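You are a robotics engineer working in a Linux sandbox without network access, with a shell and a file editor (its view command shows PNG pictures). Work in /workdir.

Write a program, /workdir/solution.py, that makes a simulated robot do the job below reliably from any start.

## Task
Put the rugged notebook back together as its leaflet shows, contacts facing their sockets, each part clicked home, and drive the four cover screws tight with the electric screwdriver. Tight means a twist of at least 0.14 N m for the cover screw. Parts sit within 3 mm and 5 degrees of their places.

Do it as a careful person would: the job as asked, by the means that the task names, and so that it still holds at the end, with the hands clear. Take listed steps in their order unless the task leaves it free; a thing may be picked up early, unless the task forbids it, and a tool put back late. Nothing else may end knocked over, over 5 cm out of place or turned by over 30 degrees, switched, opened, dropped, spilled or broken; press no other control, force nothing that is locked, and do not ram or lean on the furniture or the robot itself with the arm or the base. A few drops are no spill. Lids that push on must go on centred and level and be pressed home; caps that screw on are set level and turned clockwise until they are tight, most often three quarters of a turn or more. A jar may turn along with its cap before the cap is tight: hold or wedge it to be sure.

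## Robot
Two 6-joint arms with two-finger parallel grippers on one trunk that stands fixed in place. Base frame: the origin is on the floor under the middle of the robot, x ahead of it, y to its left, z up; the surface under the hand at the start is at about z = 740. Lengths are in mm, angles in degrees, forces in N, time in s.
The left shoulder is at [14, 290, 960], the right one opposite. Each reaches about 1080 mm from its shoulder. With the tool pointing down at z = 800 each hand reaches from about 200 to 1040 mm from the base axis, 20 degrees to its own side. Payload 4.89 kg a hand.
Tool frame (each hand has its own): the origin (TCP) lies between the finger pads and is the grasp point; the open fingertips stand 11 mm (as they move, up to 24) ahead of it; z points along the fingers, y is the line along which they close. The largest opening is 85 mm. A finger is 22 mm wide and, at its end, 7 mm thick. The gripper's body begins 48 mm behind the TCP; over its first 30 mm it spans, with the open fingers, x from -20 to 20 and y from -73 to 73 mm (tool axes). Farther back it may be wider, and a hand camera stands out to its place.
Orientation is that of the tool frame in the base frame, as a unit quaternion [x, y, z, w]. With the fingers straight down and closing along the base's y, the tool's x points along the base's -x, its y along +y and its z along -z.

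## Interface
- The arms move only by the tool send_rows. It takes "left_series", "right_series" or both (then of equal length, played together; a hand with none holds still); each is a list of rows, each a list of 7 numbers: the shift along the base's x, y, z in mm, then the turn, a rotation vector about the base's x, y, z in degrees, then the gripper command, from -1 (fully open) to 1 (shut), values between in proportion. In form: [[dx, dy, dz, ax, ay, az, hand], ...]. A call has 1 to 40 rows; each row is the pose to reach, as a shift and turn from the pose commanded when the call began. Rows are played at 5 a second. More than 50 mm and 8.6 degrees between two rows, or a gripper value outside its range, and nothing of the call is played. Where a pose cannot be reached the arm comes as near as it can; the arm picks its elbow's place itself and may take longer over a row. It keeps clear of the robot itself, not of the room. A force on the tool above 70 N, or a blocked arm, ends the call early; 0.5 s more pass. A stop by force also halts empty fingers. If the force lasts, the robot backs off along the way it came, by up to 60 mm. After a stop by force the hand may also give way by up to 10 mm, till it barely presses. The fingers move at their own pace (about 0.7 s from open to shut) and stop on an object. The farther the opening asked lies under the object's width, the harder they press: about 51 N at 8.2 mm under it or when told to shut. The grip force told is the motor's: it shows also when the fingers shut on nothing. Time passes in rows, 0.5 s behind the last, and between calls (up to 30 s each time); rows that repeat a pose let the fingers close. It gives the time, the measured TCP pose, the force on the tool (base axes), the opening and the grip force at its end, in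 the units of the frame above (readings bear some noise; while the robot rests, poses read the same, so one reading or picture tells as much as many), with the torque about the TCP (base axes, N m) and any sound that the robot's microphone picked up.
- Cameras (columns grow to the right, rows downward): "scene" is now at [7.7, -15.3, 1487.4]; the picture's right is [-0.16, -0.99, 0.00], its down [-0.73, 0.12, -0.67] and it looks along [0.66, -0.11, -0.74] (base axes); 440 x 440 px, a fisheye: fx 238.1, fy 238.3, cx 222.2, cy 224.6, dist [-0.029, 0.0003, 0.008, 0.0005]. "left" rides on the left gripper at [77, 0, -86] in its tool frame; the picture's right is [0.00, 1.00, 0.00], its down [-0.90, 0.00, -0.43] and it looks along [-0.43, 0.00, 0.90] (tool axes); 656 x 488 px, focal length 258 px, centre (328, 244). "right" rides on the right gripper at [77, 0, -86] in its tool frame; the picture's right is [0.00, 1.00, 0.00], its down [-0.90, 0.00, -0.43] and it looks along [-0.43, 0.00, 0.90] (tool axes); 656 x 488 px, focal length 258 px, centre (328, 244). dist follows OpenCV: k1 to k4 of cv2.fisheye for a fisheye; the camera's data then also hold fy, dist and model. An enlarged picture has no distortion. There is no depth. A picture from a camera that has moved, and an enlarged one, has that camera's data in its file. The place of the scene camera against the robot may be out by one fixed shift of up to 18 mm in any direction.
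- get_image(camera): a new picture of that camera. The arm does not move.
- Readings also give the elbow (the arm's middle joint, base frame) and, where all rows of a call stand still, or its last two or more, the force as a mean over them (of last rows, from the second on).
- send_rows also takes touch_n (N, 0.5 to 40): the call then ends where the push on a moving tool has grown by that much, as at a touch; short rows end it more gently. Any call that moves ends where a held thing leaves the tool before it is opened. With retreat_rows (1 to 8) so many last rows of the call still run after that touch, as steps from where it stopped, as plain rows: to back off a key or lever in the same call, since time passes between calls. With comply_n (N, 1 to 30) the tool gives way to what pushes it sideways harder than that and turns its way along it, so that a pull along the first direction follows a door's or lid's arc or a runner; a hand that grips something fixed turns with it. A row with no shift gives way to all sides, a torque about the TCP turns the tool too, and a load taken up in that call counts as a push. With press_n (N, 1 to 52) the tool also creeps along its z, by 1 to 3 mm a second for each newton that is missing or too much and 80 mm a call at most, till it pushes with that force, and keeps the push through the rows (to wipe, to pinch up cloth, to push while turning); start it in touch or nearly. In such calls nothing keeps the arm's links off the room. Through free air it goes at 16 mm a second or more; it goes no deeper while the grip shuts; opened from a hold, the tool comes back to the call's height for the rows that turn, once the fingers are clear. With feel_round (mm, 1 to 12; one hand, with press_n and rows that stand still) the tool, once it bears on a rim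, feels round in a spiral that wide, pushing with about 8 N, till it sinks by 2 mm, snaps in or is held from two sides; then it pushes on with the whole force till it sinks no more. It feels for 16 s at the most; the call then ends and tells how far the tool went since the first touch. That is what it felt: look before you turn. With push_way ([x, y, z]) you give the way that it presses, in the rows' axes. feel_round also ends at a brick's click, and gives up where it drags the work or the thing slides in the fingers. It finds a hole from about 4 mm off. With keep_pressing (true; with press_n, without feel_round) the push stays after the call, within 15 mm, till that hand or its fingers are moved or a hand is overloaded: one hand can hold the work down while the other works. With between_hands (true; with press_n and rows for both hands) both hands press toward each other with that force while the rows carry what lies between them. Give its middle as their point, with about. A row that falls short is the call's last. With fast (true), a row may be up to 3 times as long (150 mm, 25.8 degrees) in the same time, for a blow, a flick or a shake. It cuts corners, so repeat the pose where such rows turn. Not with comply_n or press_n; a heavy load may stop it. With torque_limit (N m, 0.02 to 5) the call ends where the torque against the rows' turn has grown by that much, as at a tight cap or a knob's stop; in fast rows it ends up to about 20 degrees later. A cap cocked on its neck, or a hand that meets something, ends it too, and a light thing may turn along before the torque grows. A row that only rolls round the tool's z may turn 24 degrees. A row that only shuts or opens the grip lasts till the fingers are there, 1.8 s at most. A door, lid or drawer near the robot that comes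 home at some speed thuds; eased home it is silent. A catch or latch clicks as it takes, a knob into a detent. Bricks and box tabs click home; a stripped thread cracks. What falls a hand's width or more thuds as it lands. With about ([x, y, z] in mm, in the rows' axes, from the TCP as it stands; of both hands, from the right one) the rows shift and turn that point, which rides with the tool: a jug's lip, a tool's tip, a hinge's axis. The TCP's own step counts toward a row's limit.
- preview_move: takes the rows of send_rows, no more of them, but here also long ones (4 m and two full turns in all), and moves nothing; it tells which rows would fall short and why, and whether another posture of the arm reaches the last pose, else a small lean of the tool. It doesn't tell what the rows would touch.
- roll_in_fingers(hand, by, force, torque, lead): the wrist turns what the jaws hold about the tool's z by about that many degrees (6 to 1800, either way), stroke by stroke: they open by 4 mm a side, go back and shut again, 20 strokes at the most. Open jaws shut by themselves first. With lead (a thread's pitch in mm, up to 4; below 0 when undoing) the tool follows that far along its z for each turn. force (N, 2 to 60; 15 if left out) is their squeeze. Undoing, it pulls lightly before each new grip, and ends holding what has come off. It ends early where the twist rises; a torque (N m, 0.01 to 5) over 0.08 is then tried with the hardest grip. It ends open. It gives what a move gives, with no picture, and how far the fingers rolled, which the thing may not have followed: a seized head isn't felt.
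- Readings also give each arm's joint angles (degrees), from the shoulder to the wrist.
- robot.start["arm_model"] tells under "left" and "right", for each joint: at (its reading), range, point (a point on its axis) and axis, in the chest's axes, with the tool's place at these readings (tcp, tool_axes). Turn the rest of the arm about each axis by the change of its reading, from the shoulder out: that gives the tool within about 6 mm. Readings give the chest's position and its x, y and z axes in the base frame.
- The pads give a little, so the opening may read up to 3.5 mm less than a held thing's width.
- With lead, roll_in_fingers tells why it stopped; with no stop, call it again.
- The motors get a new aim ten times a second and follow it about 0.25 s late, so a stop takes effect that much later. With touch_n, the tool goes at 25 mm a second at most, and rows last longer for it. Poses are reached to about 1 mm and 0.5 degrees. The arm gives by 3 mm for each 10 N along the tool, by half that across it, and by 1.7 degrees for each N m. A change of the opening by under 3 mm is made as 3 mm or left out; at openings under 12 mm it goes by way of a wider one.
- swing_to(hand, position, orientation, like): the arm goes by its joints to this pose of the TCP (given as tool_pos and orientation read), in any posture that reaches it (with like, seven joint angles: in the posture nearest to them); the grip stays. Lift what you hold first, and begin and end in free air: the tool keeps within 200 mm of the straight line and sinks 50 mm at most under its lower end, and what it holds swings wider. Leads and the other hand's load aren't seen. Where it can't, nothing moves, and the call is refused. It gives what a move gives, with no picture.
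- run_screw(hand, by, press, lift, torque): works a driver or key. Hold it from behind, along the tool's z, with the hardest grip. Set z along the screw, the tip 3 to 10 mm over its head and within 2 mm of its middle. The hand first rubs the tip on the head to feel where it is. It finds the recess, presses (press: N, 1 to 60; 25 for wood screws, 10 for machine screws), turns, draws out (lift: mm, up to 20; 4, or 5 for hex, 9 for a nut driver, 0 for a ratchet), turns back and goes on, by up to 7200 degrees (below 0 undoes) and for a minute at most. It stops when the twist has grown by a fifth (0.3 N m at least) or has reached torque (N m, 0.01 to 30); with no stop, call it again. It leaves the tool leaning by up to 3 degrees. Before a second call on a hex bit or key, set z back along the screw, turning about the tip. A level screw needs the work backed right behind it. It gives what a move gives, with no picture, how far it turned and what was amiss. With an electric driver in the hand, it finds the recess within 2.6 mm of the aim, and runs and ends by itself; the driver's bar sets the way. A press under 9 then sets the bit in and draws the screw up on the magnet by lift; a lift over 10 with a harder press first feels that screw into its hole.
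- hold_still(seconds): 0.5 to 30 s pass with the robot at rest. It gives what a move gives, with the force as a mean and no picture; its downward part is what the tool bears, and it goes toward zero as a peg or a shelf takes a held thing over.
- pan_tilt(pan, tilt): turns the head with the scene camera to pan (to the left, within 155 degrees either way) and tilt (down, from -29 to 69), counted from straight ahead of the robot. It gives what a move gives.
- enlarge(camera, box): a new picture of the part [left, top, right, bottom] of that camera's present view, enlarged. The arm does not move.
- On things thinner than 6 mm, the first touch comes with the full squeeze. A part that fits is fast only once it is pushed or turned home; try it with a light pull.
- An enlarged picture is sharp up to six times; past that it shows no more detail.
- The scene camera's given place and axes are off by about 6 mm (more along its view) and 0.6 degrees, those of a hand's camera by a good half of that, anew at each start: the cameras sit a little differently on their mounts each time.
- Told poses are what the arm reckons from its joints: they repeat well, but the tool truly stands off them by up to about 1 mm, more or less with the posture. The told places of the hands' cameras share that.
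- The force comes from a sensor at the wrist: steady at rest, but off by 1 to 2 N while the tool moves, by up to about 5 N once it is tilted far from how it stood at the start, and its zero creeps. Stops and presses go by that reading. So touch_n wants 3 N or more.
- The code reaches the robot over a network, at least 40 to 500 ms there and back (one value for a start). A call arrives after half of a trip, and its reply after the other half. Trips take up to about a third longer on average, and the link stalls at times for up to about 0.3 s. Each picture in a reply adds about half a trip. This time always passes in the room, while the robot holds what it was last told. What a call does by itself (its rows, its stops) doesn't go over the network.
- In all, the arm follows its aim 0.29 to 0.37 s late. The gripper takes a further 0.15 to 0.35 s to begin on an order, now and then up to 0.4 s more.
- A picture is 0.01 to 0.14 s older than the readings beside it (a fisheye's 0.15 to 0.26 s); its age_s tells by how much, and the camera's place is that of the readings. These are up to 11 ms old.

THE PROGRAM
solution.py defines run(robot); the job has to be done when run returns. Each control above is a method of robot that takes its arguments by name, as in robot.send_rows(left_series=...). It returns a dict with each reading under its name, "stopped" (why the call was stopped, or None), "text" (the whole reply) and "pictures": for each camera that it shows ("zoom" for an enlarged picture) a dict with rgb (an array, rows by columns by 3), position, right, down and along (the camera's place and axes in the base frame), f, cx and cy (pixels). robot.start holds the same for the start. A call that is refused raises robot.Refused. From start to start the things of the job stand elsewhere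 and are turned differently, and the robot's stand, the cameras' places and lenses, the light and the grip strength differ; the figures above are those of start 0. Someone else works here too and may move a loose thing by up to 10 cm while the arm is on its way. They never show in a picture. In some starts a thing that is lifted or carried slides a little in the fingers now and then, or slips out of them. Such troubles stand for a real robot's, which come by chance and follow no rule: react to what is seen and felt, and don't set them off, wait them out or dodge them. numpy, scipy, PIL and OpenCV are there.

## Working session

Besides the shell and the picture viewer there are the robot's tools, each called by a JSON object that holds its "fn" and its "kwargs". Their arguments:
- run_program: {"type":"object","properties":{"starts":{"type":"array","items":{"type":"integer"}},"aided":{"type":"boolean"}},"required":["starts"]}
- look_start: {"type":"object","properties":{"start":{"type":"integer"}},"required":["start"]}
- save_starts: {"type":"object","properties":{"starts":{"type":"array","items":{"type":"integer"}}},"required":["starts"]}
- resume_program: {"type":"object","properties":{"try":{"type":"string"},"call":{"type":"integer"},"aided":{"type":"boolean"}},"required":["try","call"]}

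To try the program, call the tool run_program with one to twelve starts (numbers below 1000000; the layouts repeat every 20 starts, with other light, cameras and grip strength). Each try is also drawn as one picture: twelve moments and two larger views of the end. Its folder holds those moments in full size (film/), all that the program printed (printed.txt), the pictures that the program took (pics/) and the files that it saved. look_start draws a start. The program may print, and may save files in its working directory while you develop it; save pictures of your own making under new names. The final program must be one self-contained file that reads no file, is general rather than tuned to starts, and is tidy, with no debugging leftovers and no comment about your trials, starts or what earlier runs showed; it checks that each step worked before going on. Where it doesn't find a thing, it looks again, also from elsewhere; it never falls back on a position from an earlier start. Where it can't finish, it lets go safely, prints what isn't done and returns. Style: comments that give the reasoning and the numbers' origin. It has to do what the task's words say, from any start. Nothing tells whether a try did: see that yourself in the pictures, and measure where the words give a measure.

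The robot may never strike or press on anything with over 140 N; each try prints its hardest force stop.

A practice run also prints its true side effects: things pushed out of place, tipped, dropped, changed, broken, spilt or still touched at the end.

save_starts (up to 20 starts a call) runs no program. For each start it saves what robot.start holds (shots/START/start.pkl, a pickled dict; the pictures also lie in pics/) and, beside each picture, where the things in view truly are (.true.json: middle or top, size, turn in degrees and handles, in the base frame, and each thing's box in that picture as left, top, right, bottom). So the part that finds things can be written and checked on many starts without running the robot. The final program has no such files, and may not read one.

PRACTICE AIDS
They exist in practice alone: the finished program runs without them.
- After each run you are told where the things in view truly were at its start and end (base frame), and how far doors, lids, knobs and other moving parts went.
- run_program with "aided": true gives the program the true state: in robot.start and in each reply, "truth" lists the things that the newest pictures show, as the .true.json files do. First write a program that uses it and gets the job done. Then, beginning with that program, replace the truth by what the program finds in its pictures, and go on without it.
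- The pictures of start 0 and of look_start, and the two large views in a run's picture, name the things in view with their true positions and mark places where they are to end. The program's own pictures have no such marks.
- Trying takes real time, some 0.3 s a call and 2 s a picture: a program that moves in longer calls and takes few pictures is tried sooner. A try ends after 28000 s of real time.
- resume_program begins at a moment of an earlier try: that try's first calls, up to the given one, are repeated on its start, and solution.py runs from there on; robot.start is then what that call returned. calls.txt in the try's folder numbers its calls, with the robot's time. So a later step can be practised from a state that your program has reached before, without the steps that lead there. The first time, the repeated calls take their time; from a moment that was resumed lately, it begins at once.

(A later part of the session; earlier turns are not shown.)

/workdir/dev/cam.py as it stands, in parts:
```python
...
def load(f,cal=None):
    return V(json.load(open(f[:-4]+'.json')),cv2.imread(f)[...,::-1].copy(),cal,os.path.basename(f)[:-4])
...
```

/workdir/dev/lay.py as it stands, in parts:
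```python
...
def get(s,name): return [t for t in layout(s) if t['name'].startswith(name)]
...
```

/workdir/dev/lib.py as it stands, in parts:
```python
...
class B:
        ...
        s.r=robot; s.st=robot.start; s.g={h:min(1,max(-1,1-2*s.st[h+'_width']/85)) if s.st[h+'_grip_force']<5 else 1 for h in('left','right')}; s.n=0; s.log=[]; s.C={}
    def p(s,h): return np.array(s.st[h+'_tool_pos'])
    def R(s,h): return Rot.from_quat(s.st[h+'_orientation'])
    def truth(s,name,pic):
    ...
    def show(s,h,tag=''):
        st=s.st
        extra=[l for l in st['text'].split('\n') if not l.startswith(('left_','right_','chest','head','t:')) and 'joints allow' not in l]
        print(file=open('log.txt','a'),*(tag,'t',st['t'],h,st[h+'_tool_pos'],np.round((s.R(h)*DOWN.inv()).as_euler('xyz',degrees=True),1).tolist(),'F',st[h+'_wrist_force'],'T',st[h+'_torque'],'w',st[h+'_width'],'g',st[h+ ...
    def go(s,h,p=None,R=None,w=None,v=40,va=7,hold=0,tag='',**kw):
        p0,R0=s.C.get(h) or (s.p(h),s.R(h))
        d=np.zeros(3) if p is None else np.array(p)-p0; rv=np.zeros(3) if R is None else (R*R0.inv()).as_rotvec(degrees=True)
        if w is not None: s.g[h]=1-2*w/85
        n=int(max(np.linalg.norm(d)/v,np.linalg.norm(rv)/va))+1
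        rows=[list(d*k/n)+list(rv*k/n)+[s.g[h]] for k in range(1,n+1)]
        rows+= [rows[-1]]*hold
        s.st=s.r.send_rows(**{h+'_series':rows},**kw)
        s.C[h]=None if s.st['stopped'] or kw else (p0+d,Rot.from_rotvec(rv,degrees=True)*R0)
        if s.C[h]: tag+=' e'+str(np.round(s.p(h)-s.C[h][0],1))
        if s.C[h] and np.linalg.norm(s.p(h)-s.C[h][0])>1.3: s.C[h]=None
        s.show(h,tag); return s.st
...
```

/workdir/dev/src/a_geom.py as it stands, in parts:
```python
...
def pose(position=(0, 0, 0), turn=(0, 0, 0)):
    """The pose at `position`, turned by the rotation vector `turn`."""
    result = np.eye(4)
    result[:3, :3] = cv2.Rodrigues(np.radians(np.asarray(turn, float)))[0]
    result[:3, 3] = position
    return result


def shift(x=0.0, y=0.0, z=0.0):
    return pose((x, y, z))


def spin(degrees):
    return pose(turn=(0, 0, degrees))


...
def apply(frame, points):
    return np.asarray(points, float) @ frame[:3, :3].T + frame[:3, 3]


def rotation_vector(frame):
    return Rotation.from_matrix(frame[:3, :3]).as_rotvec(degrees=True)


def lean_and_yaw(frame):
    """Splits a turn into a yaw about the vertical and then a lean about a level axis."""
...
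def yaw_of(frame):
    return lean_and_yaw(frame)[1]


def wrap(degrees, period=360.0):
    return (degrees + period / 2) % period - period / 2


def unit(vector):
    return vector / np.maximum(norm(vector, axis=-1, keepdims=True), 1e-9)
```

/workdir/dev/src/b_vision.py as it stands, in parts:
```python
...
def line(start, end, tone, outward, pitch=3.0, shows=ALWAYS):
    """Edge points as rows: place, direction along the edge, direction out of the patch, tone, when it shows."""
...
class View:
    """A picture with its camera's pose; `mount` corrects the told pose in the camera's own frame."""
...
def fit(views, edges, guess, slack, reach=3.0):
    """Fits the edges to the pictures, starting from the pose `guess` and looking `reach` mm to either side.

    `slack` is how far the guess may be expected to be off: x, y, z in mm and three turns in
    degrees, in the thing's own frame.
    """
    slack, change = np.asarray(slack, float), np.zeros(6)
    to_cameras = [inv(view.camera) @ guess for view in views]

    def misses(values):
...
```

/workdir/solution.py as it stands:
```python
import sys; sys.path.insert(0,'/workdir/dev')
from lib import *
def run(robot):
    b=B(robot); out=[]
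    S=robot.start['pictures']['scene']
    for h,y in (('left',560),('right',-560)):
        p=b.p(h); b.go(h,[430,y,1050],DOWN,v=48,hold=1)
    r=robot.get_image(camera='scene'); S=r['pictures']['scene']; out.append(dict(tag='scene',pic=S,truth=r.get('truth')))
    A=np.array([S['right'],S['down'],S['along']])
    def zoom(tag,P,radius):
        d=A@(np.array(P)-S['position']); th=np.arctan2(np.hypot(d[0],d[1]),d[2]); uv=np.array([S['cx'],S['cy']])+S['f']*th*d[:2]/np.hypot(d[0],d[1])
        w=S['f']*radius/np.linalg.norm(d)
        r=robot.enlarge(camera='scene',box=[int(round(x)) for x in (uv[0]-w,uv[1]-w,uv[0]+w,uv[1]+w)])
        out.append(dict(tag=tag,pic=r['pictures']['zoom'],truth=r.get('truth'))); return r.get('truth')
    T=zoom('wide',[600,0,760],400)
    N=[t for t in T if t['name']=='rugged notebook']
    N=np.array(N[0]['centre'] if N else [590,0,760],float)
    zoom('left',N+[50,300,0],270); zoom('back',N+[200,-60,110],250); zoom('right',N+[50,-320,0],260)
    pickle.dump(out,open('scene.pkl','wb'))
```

```bash
cd /workdir; cut -c1-230 runs/013_start3/log.txt | head -42; for r in 008 009 010 011 012; do echo == $r; grep -n "snap\|touch\|\[(\[" runs/${r}_start3/log.txt | cut -c1-200; done
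```

```text
 e[-0.1  0.4 -1. ] t 142.2 left [489.9, 200.4, 899.0] [-0.0, 0.1, -0.1] F [0.0, -0.6, -0.3] T [0.09, -0.01, -0.02] w 0.0 g 36.3 |  
 e[ 0.3  0.4 -0.5] t 144.9 left [370.3, 268.4, 839.5] [0.1, 0.1, 63.1] F [0.5, -0.5, 0.4] T [0.08, 0.06, -0.01] w 68.8 g 0.1 |  
 e[ 0.1 -0.1 -0.5] t 146.9 left [370.1, 267.9, 764.5] [0.1, -0.1, 63.0] F [0.5, -0.7, -0.1] T [0.13, 0.08, 0.0] w 68.8 g 0.1 |  
grip battery e[-0.2 -0.1 -0.3] t 149.2 left [369.8, 267.9, 764.7] [0.1, -0.1, 63.0] F [0.7, 0.1, -0.9] T [0.09, 0.01, 0.01] w 54.0 g 49.0 |  
 e[ 0.2  0.  -0.4] t 150.8 left [370.2, 268.0, 839.6] [0.1, -0.1, 63.0] F [-0.1, 0.0, -3.5] T [0.0, -0.01, -0.03] w 54.0 g 48.6 |  
 e[ 0.1  0.2 -0.4] t 158.1 left [546.1, -134.8, 839.6] [0.2, 0.1, -89.8] F [-0.5, 0.3, -3.1] T [-0.04, -0.07, 0.0] w 54.0 g 49.0 |  
 e[ 0.2 -0.3  0.2] t 159.9 left [546.2, -135.3, 794.2] [0.2, 0.1, -89.8] F [-0.1, -1.0, -1.2] T [-0.07, 0.02, -0.06] w 54.0 g 49.1 |  
touch t 161.5 left [545.8, -135.6, 790.5] [0.2, -0.0, -89.9] F [0.3, -0.7, -2.8] T [-0.08, 0.03, -0.03] w 54.0 g 49.1 | stopped in row 5 (left hand): the force on the tool changed  
press 15 t 163.9 left [545.9, -135.7, 787.8] [0.1, -0.1, -89.9] F [-0.4, -0.5, 11.3] T [0.04, 0.19, -0.02] w 54.0 g 49.2 |  
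press 30 t 166.2 left [546.1, -136.0, 787.6] [0.2, -0.1, -90.1] F [-1.2, 0.2, 27.2] T [0.02, 0.16, -0.02] w 54.0 g 48.9 |  
press 45 t 168.6 left [545.9, -135.9, 786.6] [0.2, -0.2, -90.1] F [-3.1, 0.9, 43.1] T [0.13, 0.22, -0.01] w 54.0 g 49.8 |  ['heard: snap']
 e[0. 0. 0.] t 172.0 left [545.9, -135.9, 786.6] [0.2, -0.2, -90.1] F [-0.1, 0.2, -0.4] T [-0.02, -0.02, 0.0] w 62.3 g 0.1 |  
 e[ -3.1   2.3 -23.4] t 173.6 left [542.9, -132.7, 836.6] [0.2, 0.3, -90.1] F [-0.2, -0.1, -0.4] T [0.03, 0.0, -0.01] w 62.3 g 0.0 |  
[([546.0, -136.0, 766.0], -90.0, 0, [757.0, 774.0])]
 e[-0.2  0.3  0.7] t 177.3 left [499.8, 400.3, 1000.7] [-0.3, -0.2, 0.2] F [0.1, -0.2, 0.1] T [0.03, 0.0, -0.01] w 62.3 g 0.1 |  
 e[-0.2  0.1  0.5] t 180.3 right [447.8, -400.9, 850.5] [-0.1, 0.1, 77.1] F [0.2, 0.2, -0.3] T [-0.01, 0.03, 0.01] w 28.5 g 0.0 |  
 e[-0.4 -0.2  0.1] t 182.4 right [447.6, -401.2, 768.6] [0.1, 0.1, 77.1] F [0.1, 0.3, 0.1] T [-0.02, 0.03, 0.01] w 28.5 g 0.1 |  
grip cover e[-0.5 -0.2  0.2] t 184.8 right [447.5, -401.2, 768.7] [0.1, 0.1, 77.0] F [-0.2, -0.2, -0.2] T [0.02, -0.03, -0.01] w 12.9 g 50.0 |  
 e[-0.4 -0.1  0.3] t 186.3 right [447.6, -401.1, 835.3] [0.1, 0.1, 77.1] F [0.0, 0.2, -1.9] T [-0.03, 0.03, -0.01] w 12.9 g 49.7 |  
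[([448.0, -401.0, 814.0], -13.0, 0, [806.0, 821.0])]
 e[-0.2 -0.3  0.3] t 190.9 right [489.8, -134.3, 835.3] [0.3, 0.2, 0.2] F [-0.1, 0.0, -2.0] T [0.01, 0.0, 0.0] w 12.9 g 50.1 |  
[([491.0, -134.0, 813.0], -90.0, 0, [806.0, 821.0])]
 e[-0.1 -0.5  0.2] t 192.8 right [489.9, -134.5, 815.2] [0.3, 0.2, 0.3] F [-0.1, 0.0, -1.6] T [0.01, 0.0, -0.01] w 12.9 g 49.9 |  
touch t 195.7 right [489.8, -134.4, 807.0] [0.0, 0.1, 0.2] F [-0.4, -0.1, 0.6] T [0.02, 0.0, -0.02] w 12.9 g 49.5 | stopped in row 12 (right hand): the force on the tool change 
[([490.0, -135.0, 785.0], -90.0, 0, [778.0, 792.0])]
press 15 t 198.2 right [489.9, -134.4, 806.8] [0.0, 0.1, 0.2] F [-3.1, -1.7, 13.0] T [0.01, 0.1, -0.03] w 12.9 g 49.7 |  
press 30 t 200.6 right [489.2, -134.9, 806.0] [0.1, -0.1, 0.2] F [-3.6, 0.8, 25.9] T [-0.16, -0.25, -0.05] w 12.9 g 49.4 |  ['heard: snap']
 e[0. 0. 0.] t 203.6 right [489.2, -134.9, 806.0] [0.1, -0.1, 0.1] F [0.1, 0.2, 0.3] T [0.0, 0.01, 0.01] w 24.3 g 0.0 |  
 e[ -1.8  -0.9 -12. ] t 206.0 right [488.2, -134.9, 938.0] [0.1, 0.3, -0.3] F [0.1, 0.2, -0.4] T [-0.03, 0.01, -0.02] w 85.1 g 0.0 |  
[([490.0, -135.0, 784.0], -90.0, 0, [777.0, 791.0])]
 e[-0.4  0.   0. ] t 207.5 right [489.6, -134.0, 1040.0] [-0.2, -0.2, 0.1] F [-0.1, 0.4, -0.3] T [-0.05, 0.0, 0.0] w 70.3 g 0.0 |  
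 e[ 0.3  0.1 -0.3] t 209.7 right [681.9, -80.9, 1039.7] [0.0, -0.2, -3.8] F [-0.2, 0.2, -0.6] T [-0.02, -0.03, -0.01] w 70.3 g 0.1 |  
 e[ 0.2  0.2 -0.3] t 212.0 right [681.8, -80.8, 944.7] [0.0, -0.2, -3.8] F [0.0, 0.3, 0.0] T [-0.03, 0.01, -0.01] w 70.3 g 0.2 |  
grip driver e[ 0.2  0.2 -0.3] t 214.4 right [681.8, -80.8, 944.7] [0.0, -0.2, -3.8] F [0.2, 0.4, 0.0] T [-0.03, 0.03, -0.01] w 42.2 g 49.0 |  
lifted e[ 0.   0.  -0.2] t 217.1 right [681.6, -81.0, 1039.8] [0.0, -0.2, -3.8] F [0.2, 0.0, -3.7] T [0.04, 0.03, 0.0] w 42.2 g 49.9 |  
== 008
4:touch 85 t 9.5 left [489.9, 40.1, 791.0] [0. 0. 0.] F [0.5, -0.6, 0.3] T [0.1, 0.04, 0.0] w 85.1 g 0.0 | stopped in row 19 (left hand): the force on the tool changed by as much as was asked; the com
7:touch 62 t 15.8 left [489.5, 40.2, 798.4] [-0.1  0.   0. ] F [-0.1, -0.9, 0.6] T [0.12, -0.02, 0.0] w 62.3 g 0.1 | stopped in row 13 (left hand): the force on the tool changed by as much as was aske
10:touch 40 t 21.5 left [490.7, 40.2, 802.4] [-0.1  0.   0. ] F [0.6, 0.1, -0.1] T [-0.01, 0.05, 0.0] w 40.3 g 0.1 | stopped in row 10 (left hand): the force on the tool changed by as much as was aske
13:touch 30 t 27.1 left [489.4, 40.1, 803.5] [-0.1  0.   0. ] F [0.4, -0.6, 0.4] T [0.09, 0.02, 0.0] w 30.4 g 0.1 | stopped in row 10 (left hand): the force on the tool changed by as much as was asked
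16:touch 20 t 32.6 left [490.5, 40.3, 804.2] [-0.1  0.   0. ] F [0.0, -0.8, 0.4] T [0.12, -0.01, -0.02] w 20.5 g 0.2 | stopped in row 9 (left hand): the force on the tool changed by as much as was ask
19:touch 10 t 38.0 left [489.5, 40.0, 804.2] [0.3 0.  0. ] F [-0.3, 0.1, 0.6] T [0.01, -0.03, 0.01] w 10.3 g 0.0 | stopped in row 8 (left hand): the force on the tool changed by as much as was asked; 
22:touch 0 t 43.5 left [490.7, 39.9, 803.9] [-0.1  0.   0. ] F [0.4, -0.2, 0.0] T [0.03, 0.02, 0.0] w 0.0 g 36.7 | stopped in row 9 (left hand): the force on the tool changed by as much as was asked; 
== 009
7:[([438.0, -78.0, 839.0], -90.0, 1, [837.0, 842.0])]
9:touch t 17.9 left [438.3, -78.3, 787.4] [0.1, -0.1, -0.1] F [0.2, -0.7, 1.1] T [0.1, 0.03, 0.01] w 30.0 g 25.4 | stopped in row 14 (left hand): the force on the tool changed 
10:[([438.0, -78.0, 767.0], -90.0, 1, [765.0, 769.0])]
16:[([438.0, -78.0, 767.0], -90.0, 0, [765.0, 769.0])]
22:[([440.0, -164.0, 828.0], -90.0, 0, [818.0, 838.0])]
24:touch t 46.1 left [439.9, -165.4, 795.2] [-0.1, 0.2, 90.2] F [0.6, -1.5, 0.0] T [0.01, 0.03, -0.01] w 4.2 g 46.0 | stopped in row 4 (left hand): the force on the tool changed  
25:[([440.0, -165.0, 774.0], -90.0, 0, [764.0, 784.0])]
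31:[([440.0, -166.0, 768.0], -90.0, 0, [758.0, 777.0])]
37:[([546.0, -132.0, 837.0], -90.0, 0, [828.0, 845.0])]
39:touch t 76.5 left [545.7, -133.5, 781.7] [0.2, 0.6, -89.9] F [0.0, -0.2, -1.4] T [0.08, -0.01, -0.01] w 54.0 g 24.4 | stopped in row 8 (left hand): the force on the tool changed  
40:[([546.0, -133.0, 770.0], -90.0, 4, [758.0, 783.0])]
46:[([546.0, -133.0, 770.0], -90.0, 4, [757.0, 783.0])]
== 010
7:[([438.0, -78.0, 842.0], -90.0, 1, [840.0, 844.0])]
9:touch t 18.4 left [438.2, -78.1, 785.2] [-0.1, 0.2, -0.1] F [0.0, 0.0, 0.9] T [0.01, 0.0, 0.02] w 30.0 g 49.3 | stopped in row 15 (left hand): the force on the tool changed 
10:[([438.0, -78.0, 767.0], -90.0, 1, [765.0, 769.0])]
13:press 40 t 25.7 left [438.0, -78.4, 783.7] [-0.3, -0.1, -0.2] F [-7.3, 5.0, 37.3] T [0.14, 0.11, 0.0] w 30.0 g 49.0 |  ['heard: snap']
17:[([438.0, -78.0, 766.0], -90.0, 0, [764.0, 768.0])]
23:[([462.0, -170.0, 773.0], -91.0, 10, [757.0, 789.0])]
25:touch t 52.4 left [440.0, -165.0, 791.2] [-0.1, 0.2, 90.2] F [0.6, -0.2, 2.0] T [0.11, 0.08, 0.0] w 0.0 g 40.5 | stopped in row 18 (left hand): the force on the tool changed 
26:[([462.0, -170.0, 773.0], -91.0, 10, [757.0, 789.0])]
33:[([464.0, -171.0, 773.0], -91.0, 10, [757.0, 790.0])]
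39:[([546.0, -135.0, 837.0], -90.0, 0, [828.0, 846.0])]
41:touch t 85.3 left [545.9, -135.6, 795.7] [0.3, 0.2, -89.7] F [0.3, -1.1, -1.3] T [0.05, 0.0, -0.01] w 54.0 g 41.7 | stopped in row 4 (left hand): the force on the tool changed  
42:[([546.0, -135.0, 773.0], -90.0, 0, [765.0, 782.0])]
45:press 40 t 92.7 left [545.9, -136.3, 788.2] [0.0, -0.2, -90.0] F [-8.7, 3.2, 38.0] T [0.21, 0.49, -0.1] w 54.0 g 40.9 |  ['heard: snap']
49:[([546.0, -136.0, 766.0], -90.0, 0, [757.0, 774.0])]
== 011
8:touch t 17.4 left [438.3, -78.2, 785.3] [-0.1, -0.0, -0.1] F [-0.3, 0.2, 1.3] T [-0.04, -0.06, 0.01] w 30.0 g 49.3 | stopped in row 10 (left hand): the force on the tool changed 
11:press 45 t 24.5 left [438.2, -78.3, 783.7] [-0.6, -0.3, -0.2] F [-1.8, 1.6, 44.1] T [-0.01, -0.02, -0.01] w 30.0 g 48.5 |  ['heard: snap']
14:[([438.0, -78.0, 766.0], -90.0, 0, [764.0, 768.0])]
21:touch t 47.2 left [440.6, -165.6, 799.0] [-0.1, -0.2, 89.8] F [0.1, -1.2, -0.3] T [0.03, -0.01, 0.03] w 4.2 g 46.8 | stopped in row 4 (left hand): the force on the tool changed  
24:press 45 t 54.2 left [439.6, -166.5, 791.3] [-0.8, 0.5, 89.8] F [-1.5, 1.3, 42.8] T [0.14, 0.08, 0.04] w 4.2 g 46.6 |  ['heard: snap']
27:[([440.0, -166.0, 767.0], -90.0, 0, [757.0, 776.0])]
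34:touch t 80.3 left [546.7, -135.1, 778.6] [0.1, -0.1, -89.9] F [-0.1, -0.5, 1.0] T [0.08, -0.02, 0.01] w 44.8 g 0.1 | stopped in row 15 (left hand): the force on the tool changed 
40:[([370.0, 268.0, 748.0], 63.0, 0, [740.0, 757.0])]
45:[([505.0, 233.0, 781.0], -180.0, 90, [769.0, 792.0])]
47:[([490.0, 233.0, 780.0], -180.0, 90, [768.0, 792.0])]
49:[([490.0, 183.0, 775.0], -180.0, 88, [761.0, 789.0])]
51:[([490.0, 183.0, 775.0], -180.0, 88, [761.0, 789.0])]
== 012
2:[([491.0, 183.0, 771.0], -180.0, 90, [759.0, 783.0])]
7:[([491.0, 62.0, 772.0], -180.0, 90, [759.0, 784.0])]
13:[([491.0, 39.0, 771.0], 180.0, 90, [760.0, 783.0])]
15:press 25 t 138.6 left [490.3, 122.5, 788.7] [0.8, 0.5, 0.3] F [-1.4, 24.1, 4.4] T [0.06, 0.05, 0.01] w 0.0 g 36.7 |  ['heard: snap']
```

```bash
cd /workdir; ls runs/023_start3/pics runs/013_start3/pics | tail -40 | tr '\n' ' '; cat dev/mont.py; cat runs/012_start3/solution.py
```

```text
109_left.json 109_left.png 116_right.json 116_right.png 119_right.json 119_right.png 122_right.json 122_right.png 128_right.json 128_right.png 131_right.json 131_right.png 135_right.json 135_right.png 137_right.json 137_right.png  runs/023_start3/pics: 163_left.json 163_left.png 177_zoom.json 177_zoom.png 179_right.json 179_right.png 192_zoom.json 192_zoom.png 194_right.json 194_right.png 208_zoom.json 208_zoom.png 210_right.json 210_right.png 216_right.json 216_right.png 220_zoom.json 220_zoom.png 221_zoom.json 221_zoom.png 222_right.json 222_right.png import sys,cv2,numpy as np
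def mont(ims,cols,out=None):
    h=max(i.shape[0] for i in ims);w=max(i.shape[1] for i in ims)
    rows=(len(ims)+cols-1)//cols
    M=np.zeros((rows*h,cols*w,3),np.uint8)
    for k,i in enumerate(ims):
        if i.ndim==2: i=cv2.cvtColor(i,cv2.COLOR_GRAY2BGR)
        M[k//cols*h:k//cols*h+i.shape[0],k%cols*w:k%cols*w+i.shape[1]]=i
    if out: cv2.imwrite(out,M)
    return M
if __name__=='__main__':
    out,cols,rot=sys.argv[1],int(sys.argv[2]),int(sys.argv[3])
    ims=[cv2.imread(f) for f in sys.argv[4:]]
    if rot: ims=[i[::-1,::-1].copy() for i in ims]
    for i,f in zip(ims,sys.argv[4:]): cv2.putText(i,f.split('/')[-1][:-4],(3,14),0,0.5,(0,255,255),1)
    mont(ims,cols,out)
import sys; sys.path.insert(0,'/workdir/dev')
from lib import *
def tr(b,h,name):
    r=b.r.get_image(camera=h)
    print([ (t['centre'],t['yaw'],t['tilt'],t['foot_top_z']) for t in r['truth'] if name in t['name']],file=open('log.txt','a'))
def run(robot):
    b=B(robot); h='left'
    N=np.array([490,-70,0.])
    R=Rx(-2)*DOWN
    b.go(h,[490,251,800.3],R,v=3,va=1,hold=2); tr(b,h,'optical')
    for k in range(4):
        b.go(h,[490,251-30*(k+1),800.3],R,v=4,touch_n=10,tag='in')
        if b.st['stopped']: break
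    tr(b,h,'optical')
    y=b.p(h)[1]
    b.go(h,w=20,hold=4)
    b.go(h,[490,y,830],DOWN,v=20)
    b.go(h,[490,y+25,830],DOWN,v=20,w=0,hold=3)
    b.go(h,[490,y+25,764+24],DOWN,v=20)
    b.rel(h,[0,-40,0],n=20,touch_n=8,tag='push'); tr(b,h,'optical')
    for f in (15,25,35,45):
        b.rel(h,n=8,press_n=f,push_way=[0,-1,0],tag=f'press {f}')
        if 'snap' in b.st['text']: break
    b.rel(h,[0,30,0],n=2); tr(b,h,'')
    b.go(h,[490,200,900],DOWN)
    # battery
    for name,P,d,psi,seat,w,wo,zg,dz,ztop in (('battery',[370,268],153,-90,[56,-65],54,68,745+20,17,774),):
        R1=Rz(d+psi)*DOWN; R2=Rz(psi)*DOWN; S=N[:2]+seat
        b.go(h,[*P,840],R1,w=wo)
        b.go(h,[*P,zg],R1,v=20,hold=2)
        b.go(h,w=0,hold=4,tag='grip '+name)
        b.go(h,[*P,840],R1,v=20)
        b.go(h,[*S,840],R2,hold=2,v=25,va=5)
        b.go(h,[*S,zg+dz+12],R2,v=20,hold=2)
        b.rel(h,[0,0,-20],n=20,touch_n=4,tag='touch')
        for f in (15,30,45):
            b.rel(h,n=8,press_n=f,comply_n=3,tag=f'press {f}')
            if 'snap' in b.st['text']: break
        b.go(h,w=w+8,hold=4)
        b.go(h,[*S,860],R2,v=20); tr(b,h,name)
    b.go(h,[500,400,1000],DOWN)
    h='right'
    P=[448,-401]; R1=Rz(77)*DOWN; S=N[:2]+[0,-64]
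    b.go(h,[*P,850],R1,w=28)
    b.go(h,[*P,744.5+24],R1,v=20,hold=2)
    b.go(h,w=0,hold=4,tag='grip cover')
    b.go(h,[*P,835],R1,v=20); tr(b,h,'base cover')
    b.go(h,[*S,835],DOWN,v=25,va=5,hold=2); tr(b,h,'base cover')
    b.go(h,[*S,815],DOWN,v=10,hold=2)
    b.rel(h,[0,0,-20],n=20,touch_n=4,tag='touch'); tr(b,h,'base cover')
    for f in (15,30,45):
        b.rel(h,n=8,press_n=f,comply_n=3,tag=f'press {f}')
        if 'snap' in b.st['text']: break
    b.go(h,w=24,hold=4)
    b.go(h,[*S,950],DOWN,v=20,w=85); tr(b,h,'base cover')
```

```bash
cd /workdir; P=runs/023_start3/pics; python3 dev/mont.py /tmp/m.png 3 1 $P/220_zoom.png $P/222_right.png $P/216_right.png $P/177_zoom.png $P/179_right.png runs/013_start3/pics/131_right.png; ls runs/0{14,15,16,17,18,19,20,21,22}_start3/pics | tr '\n' ' ' | sed 's/[0-9_a-z]*.json//g'
```

```text
runs/014_start3/pics:  150_zoom.png  153_zoom.png  154_right.png  158_zoom.png  159_zoom.png  160_right.png  163_zoom.png  164_zoom.png  165_right.png  169_zoom.png  172_zoom.png  173_right.png  177_zoom.png  178_zoom.png  179_right.png  182_zoom.png  183_zoom.png  184_right.png  runs/015_start3/pics:  153_zoom.png  154_zoom.png  155_left.png  runs/016_start3/pics:  154_zoom.png  155_zoom.png  156_left.png  runs/017_start3/pics:  155_zoom.png  156_zoom.png  159_zoom.png  160_zoom.png  161_left.png  runs/018_start3/pics:  157_zoom.png  159_zoom.png  161_zoom.png  163_zoom.png  165_zoom.png  167_zoom.png  169_zoom.png  172_zoom.png  173_left.png  175_zoom.png  177_zoom.png  178_left.png  runs/019_start3/pics:  158_zoom.png  160_zoom.png  162_zoom.png  164_zoom.png  165_left.png  167_zoom.png  169_zoom.png  171_zoom.png  174_zoom.png  176_zoom.png  178_zoom.png  180_zoom.png  181_left.png  runs/020_start3/pics:  158_zoom.png  161_zoom.png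  162_left.png  164_zoom.png  167_zoom.png  168_left.png  170_zoom.png  173_zoom.png  174_left.png  176_zoom.png  runs/021_start3/pics:  136_zoom.png  138_zoom.png  140_zoom.png  142_zoom.png  148_zoom.png  149_zoom.png  150_left.png  152_zoom.png  153_zoom.png  154_left.png  156_zoom.png  157_zoom.png  159_left.png  161_zoom.png  162_left.png  runs/022_start3/pics:  136_zoom.png  139_zoom.png  141_zoom.png  143_zoom.png  149_zoom.png  150_zoom.png  151_left.png  153_zoom.png  154_zoom.png  155_left.png  157_zoom.png  158_zoom.png  159_left.png  161_zoom.png  162_left.png 
```

View /tmp/m.png

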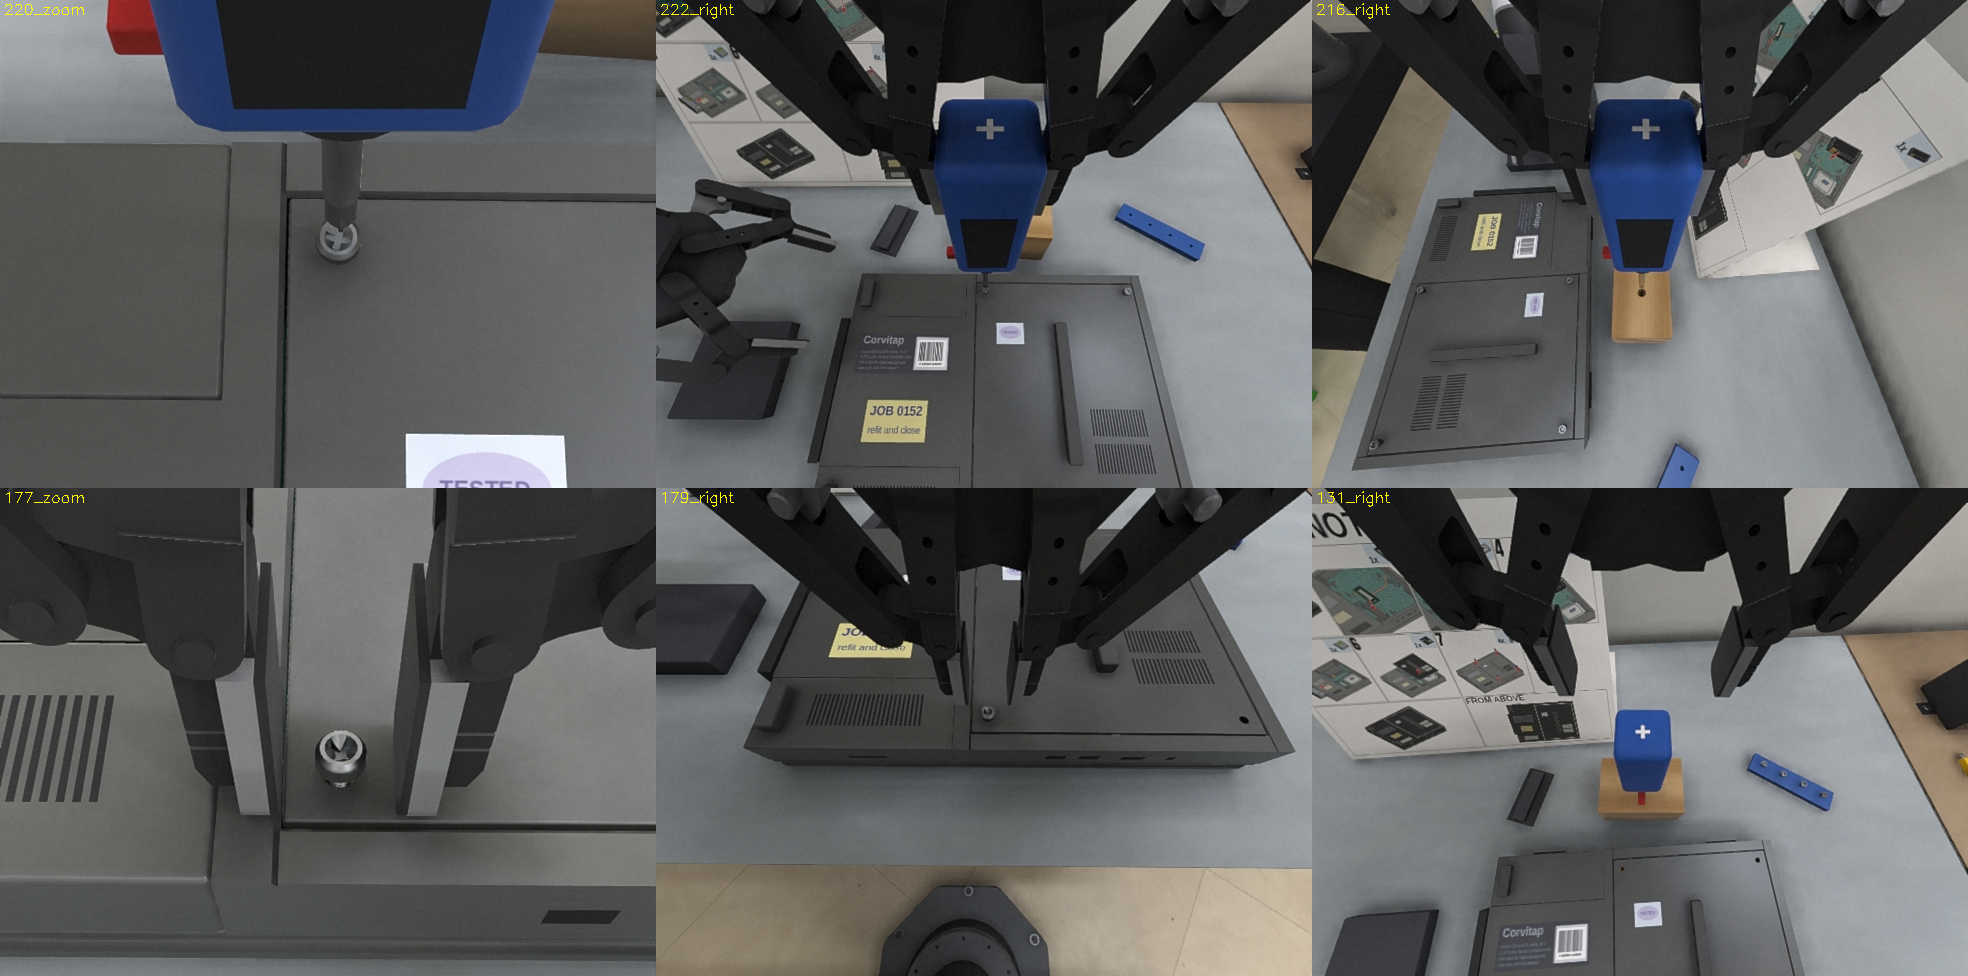

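```bash
cd /workdir; cat > dev/src/d_arm.py <<'E'


# ----------------------------------------------------------------------------------------------
# One arm. Poses are those of the hand's frame: the tool's, turned so that it has the base's
# axes when the fingers point down and close along y. Its camera is then on the robot's side.
# ----------------------------------------------------------------------------------------------

TOOL_TO_HAND = np.diag([-1.0, 1, -1, 1])
OPEN = 85.0
# From robot.start["arm_model"]: the stretched arm, its sideways offset, the wrist's two links and its roll range.
ARM_LENGTH, ARM_OFFSET, WRIST_LINK, HAND_LENGTH, ROLL_RANGE = 816.9, 133.0, 100.0, 242.0, 175.0
ROW_SHIFT, ROW_TURN = 48.0, 8.3    # just under what a row may hold


class Trouble(Exception):
    """A step has not worked."""


class Dropped(Trouble):
    """What the hand held has left it."""


def finger_length(opening):
    """How far the fingertips stand ahead of the TCP; measured by touching a flat top."""
    return np.interp(opening, (0, 10, 20, 30, 40, 62, 85), (23.9, 24.2, 24.2, 23.5, 22.4, 18.4, 11.0))


def raised(frame, height):
    return shift(z=height) @ frame


def zoom_box(pixels, size):
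    """The box round these pixels that has the picture's shape, lies inside it and enlarges six times at most."""
    low, high = pixels.min(0), pixels.max(0)
    half = np.clip(max((high - low) / size), 1 / 6, 1) * size / 2
    middle = np.clip((low + high) / 2, half, size - half)
    return [int(round(value)) for value in (*(middle - half), *(middle + half))]


class Arm:
    def __init__(self, robot, side):
        self.robot, self.side, self.sign = robot, side, 1 if side == "left" else -1
        self.shoulder = np.add(robot.start["chest position"], robot.start["arm_model"][side]["point"][0])
        self.opening = OPEN
        self.load = None       # the width of what the fingers hold
        self.heard = ""        # the replies since the caller last cleared it
        self.read(robot.start)
        self.aim = self.pose   # rows count from the pose last commanded, so that is kept track of
        self.mount = np.eye(4)
        self.lens = View(robot.start["pictures"][side], self.mount)
        self.camera = inv(self.pose) @ self.lens.told

    def read(self, reply):
        tool = pose(reply[self.side + "_tool_pos"])
        tool[:3, :3] = Rotation.from_quat(reply[self.side + "_orientation"]).as_matrix()
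        self.pose = tool @ TOOL_TO_HAND
        self.width, self.force = reply[self.side + "_width"], np.array(reply[self.side + "_wrist_force"])
        self.stopped = reply["stopped"] or ""
        self.heard += reply["text"]

    def call(self, control, **arguments):
        self.read(getattr(self.robot, control)(**arguments))
        # Shut fingers close up when their load goes; 2 mm is under the width of the thinnest one, the disk's tab.
        if self.load and ("left the tool" in self.stopped or self.width < max(2.0, 0.75 * self.load)):
            self.load, self.aim = None, self.pose
            raise Dropped("it slipped out of the fingers")

    # -- What the arm can reach

    def bearing(self, hand):
        """The direction of the upright plane that the arm's long links lie in."""
        x, y, _ = apply(hand, (0, 0, HAND_LENGTH)) - self.shoulder
        return np.degrees(np.arctan2(y, x) + self.sign * np.arcsin(min(1, ARM_OFFSET / np.hypot(x, y))))

    def roll(self, hand):
        return wrap(yaw_of(hand) - self.bearing(hand))

    def spare_reach(self, hand):
        across = spin(self.bearing(hand))[:3, 1]
        forearm_end = (apply(hand, (0, 0, HAND_LENGTH)) + self.sign * ARM_OFFSET * across
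                       - WRIST_LINK * unit(np.cross(across, hand[:3, 2])))
        return ARM_LENGTH - norm(forearm_end - self.shoulder)

    def within_reach(self, hand, pivot, spare=10.0):
        """The pose, leant toward the shoulder about `pivot` by as little as brings it into reach."""
        axis = unit(np.cross(np.subtract(pivot, self.shoulder), (0, 0, 1)))
        for angle in np.arange(0, 40, 0.25):
            leant = pose(pivot, angle * axis) @ pose(np.negative(pivot)) @ hand
            if self.spare_reach(leant) >= spare:
                return leant
        raise Trouble("it lies out of reach")

    # -- Moving

    def path(self, start, goal, step=ROW_SHIFT, turn=ROW_TURN):
        """The poses along a straight line. The hand turns the way round that keeps its roll in range."""
        first, last = (np.concatenate([end[:3, 3], lean_and_yaw(end)[0], [self.bearing(end) + self.roll(end)]])
                       for end in (start, goal))
        way = last - first
        count = int(max(norm(way[:3]) / step, 1.03 * norm(way[3:]) / turn)) + 1
        return [pose(row[:3], row[3:6]) @ spin(row[6]) for row in np.linspace(first, last, count + 1)[1:]]

    def play(self, poses, **options):
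        """Sends the poses as rows, 40 to a call and well short of half a turn. Tells if all were played."""
        while poses:
            rows = [[*(each[:3, 3] - self.aim[:3, 3]), *rotation_vector(each @ inv(self.aim)),
                     1 - 2 * self.opening / OPEN] for each in poses[:40]]
            rows = list(itertools.takewhile(lambda row: norm(row[3:6]) < 150, rows))
            self.call("send_rows", **{self.side + "_series": np.round(rows, 3).tolist()}, **options)
            if self.stopped:
                self.aim = self.pose
                return False
            self.aim, poses = poses[len(rows) - 1], poses[len(rows):]
        return True

    def go(self, goal, step=None, settle=0):
        """A move through free air, at half speed with a load. `settle` rows let it come fully to rest."""
        pace = 0.6 if self.load else 1.0
        for _ in range(3):
            if not self.play(self.path(self.aim, goal, step or pace * ROW_SHIFT, pace * ROW_TURN) + [goal] * settle):
                raise Trouble("the arm was stopped on its way")
            if norm(self.pose[:3, 3] - goal[:3, 3]) < (1.5 if settle else 4.0):
                return
            self.aim = self.pose
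        raise Trouble("the arm does not get where it is sent")

    def feel(self, start, goal, force=4.0, step=2.0):
        """Goes to `start` and creeps on to `goal`. Tells whether it touched something on the way."""
        self.go(start, settle=1)
        self.aim = self.pose    # so that the first row takes out what the arm is still off by
        return not self.play([start] + self.path(start, goal, step, 1.0) + [goal], touch_n=force)

    def press(self, force, **options):
        """Pushes on for 1.6 s. This leaves the commanded pose deep in the work: `back_off` has to follow."""
        self.play([self.aim] * 8, press_n=force, **options)

    def back_off(self, way=(0, 0, 1)):
        """One long row, longer than the 25 mm that the arm gives under the hardest press."""
        self.play([pose(np.multiply(way, 45.0)) @ self.aim] * 2)
        self.aim = self.pose

    def set_fingers(self, opening):
        self.opening, self.load = opening, None
        self.play([self.aim] * 4)

    def grip(self, width):
        """Shuts the fingers and checks that they have met a thing of this width."""
        self.set_fingers(0.0)
        if abs(self.width - width) > max(1.5, 0.06 * width):
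            return False
        self.load = width
        return True

    # -- Looking

    def look(self, points, margin=6):
        """A picture from the hand's camera, enlarged onto the given points."""
        pixels = self.lens.pixels(apply(inv(self.pose @ self.camera @ self.mount), points))
        box = zoom_box(np.vstack([pixels - margin, pixels + margin]), np.array(self.lens.image.shape[1::-1]))
        return View(self.robot.enlarge(camera=self.side, box=box)["pictures"]["zoom"], self.mount)

    def viewpoint(self, target, height, yaw=0.0, lean=0.0, off=8.0):
        """The hand's pose with its camera `height` over the target, which it sees `off` degrees toward the fingers.

        The picture is clear of the fingers from -18 to 34 degrees, so 8 is the middle of that.
        """
        eye = shift(-height * np.tan(np.radians(off)), 0, height) @ pose(-self.camera[:3, 3])
        return self.within_reach(pose(target, (0, -lean, 0)) @ spin(yaw) @ eye, target)
E
python3 - <<'E'
import sys; sys.path.insert(0,'/workdir/dev')
from lay import *
import json
for s in range(20):
    N=np.array(get(s,'rugged')[0]['centre'][:2])-(0,65) if get(s,'rugged') else None
    d=[t for t in get(s,'electric') if 'size' in t]
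    print(s,N,[(np.array(t['centre'][:2])-N if N is not None else t['centre'],t['yaw'],t['tilt']) for t in d])
E
```

```text
0 [ 690. -185.] [(array([185.,  15.]), -88.0, 0)]
1 [590.  15.] [(array([200.,  75.]), -79.0, 0)]
2 [ 690. -185.] [(array([184.,  59.]), -88.0, 0)]
3 [ 490. -135.] [(array([192.,  54.]), -94.0, 0)]
4 [690. -85.] [(array([194.,  49.]), -70.0, 0)]
5 [640.  15.] [(array([196.,  31.]), -82.0, 0)]
6 None [([838.0, -81.0, 899.0], -117.0, 0)]
7 [490.  15.] [(array([184.,  88.]), -90.0, 0)]
8 [ 590. -135.] [(array([192., -45.]), -78.0, 0)]
9 [490. -85.] [(array([191., -55.]), -60.0, 0)]
10 [540. -35.] [(array([200.,  12.]), -82.0, 0)]
11 [ 540. -135.] [(array([194.,  57.]), -87.0, 0)]
12 [690. -85.] [(array([219., -12.]), -97.0, 0)]
13 [ 590. -135.] [(array([209., -30.]), -72.0, 0)]
14 [590.  15.] [(array([183., -29.]), -83.0, 0)]
15 None [([713.0, 7.0, 899.0], -91.0, 0)]
16 [640.  15.] [(array([212., -35.]), -71.0, 0)]
17 [ 590. -135.] [(array([208., -39.]), -79.0, 0)]
18 [ 690. -185.] []
19 [ 640. -135.] [(array([235., -26.]), -82.0, 0)]
```

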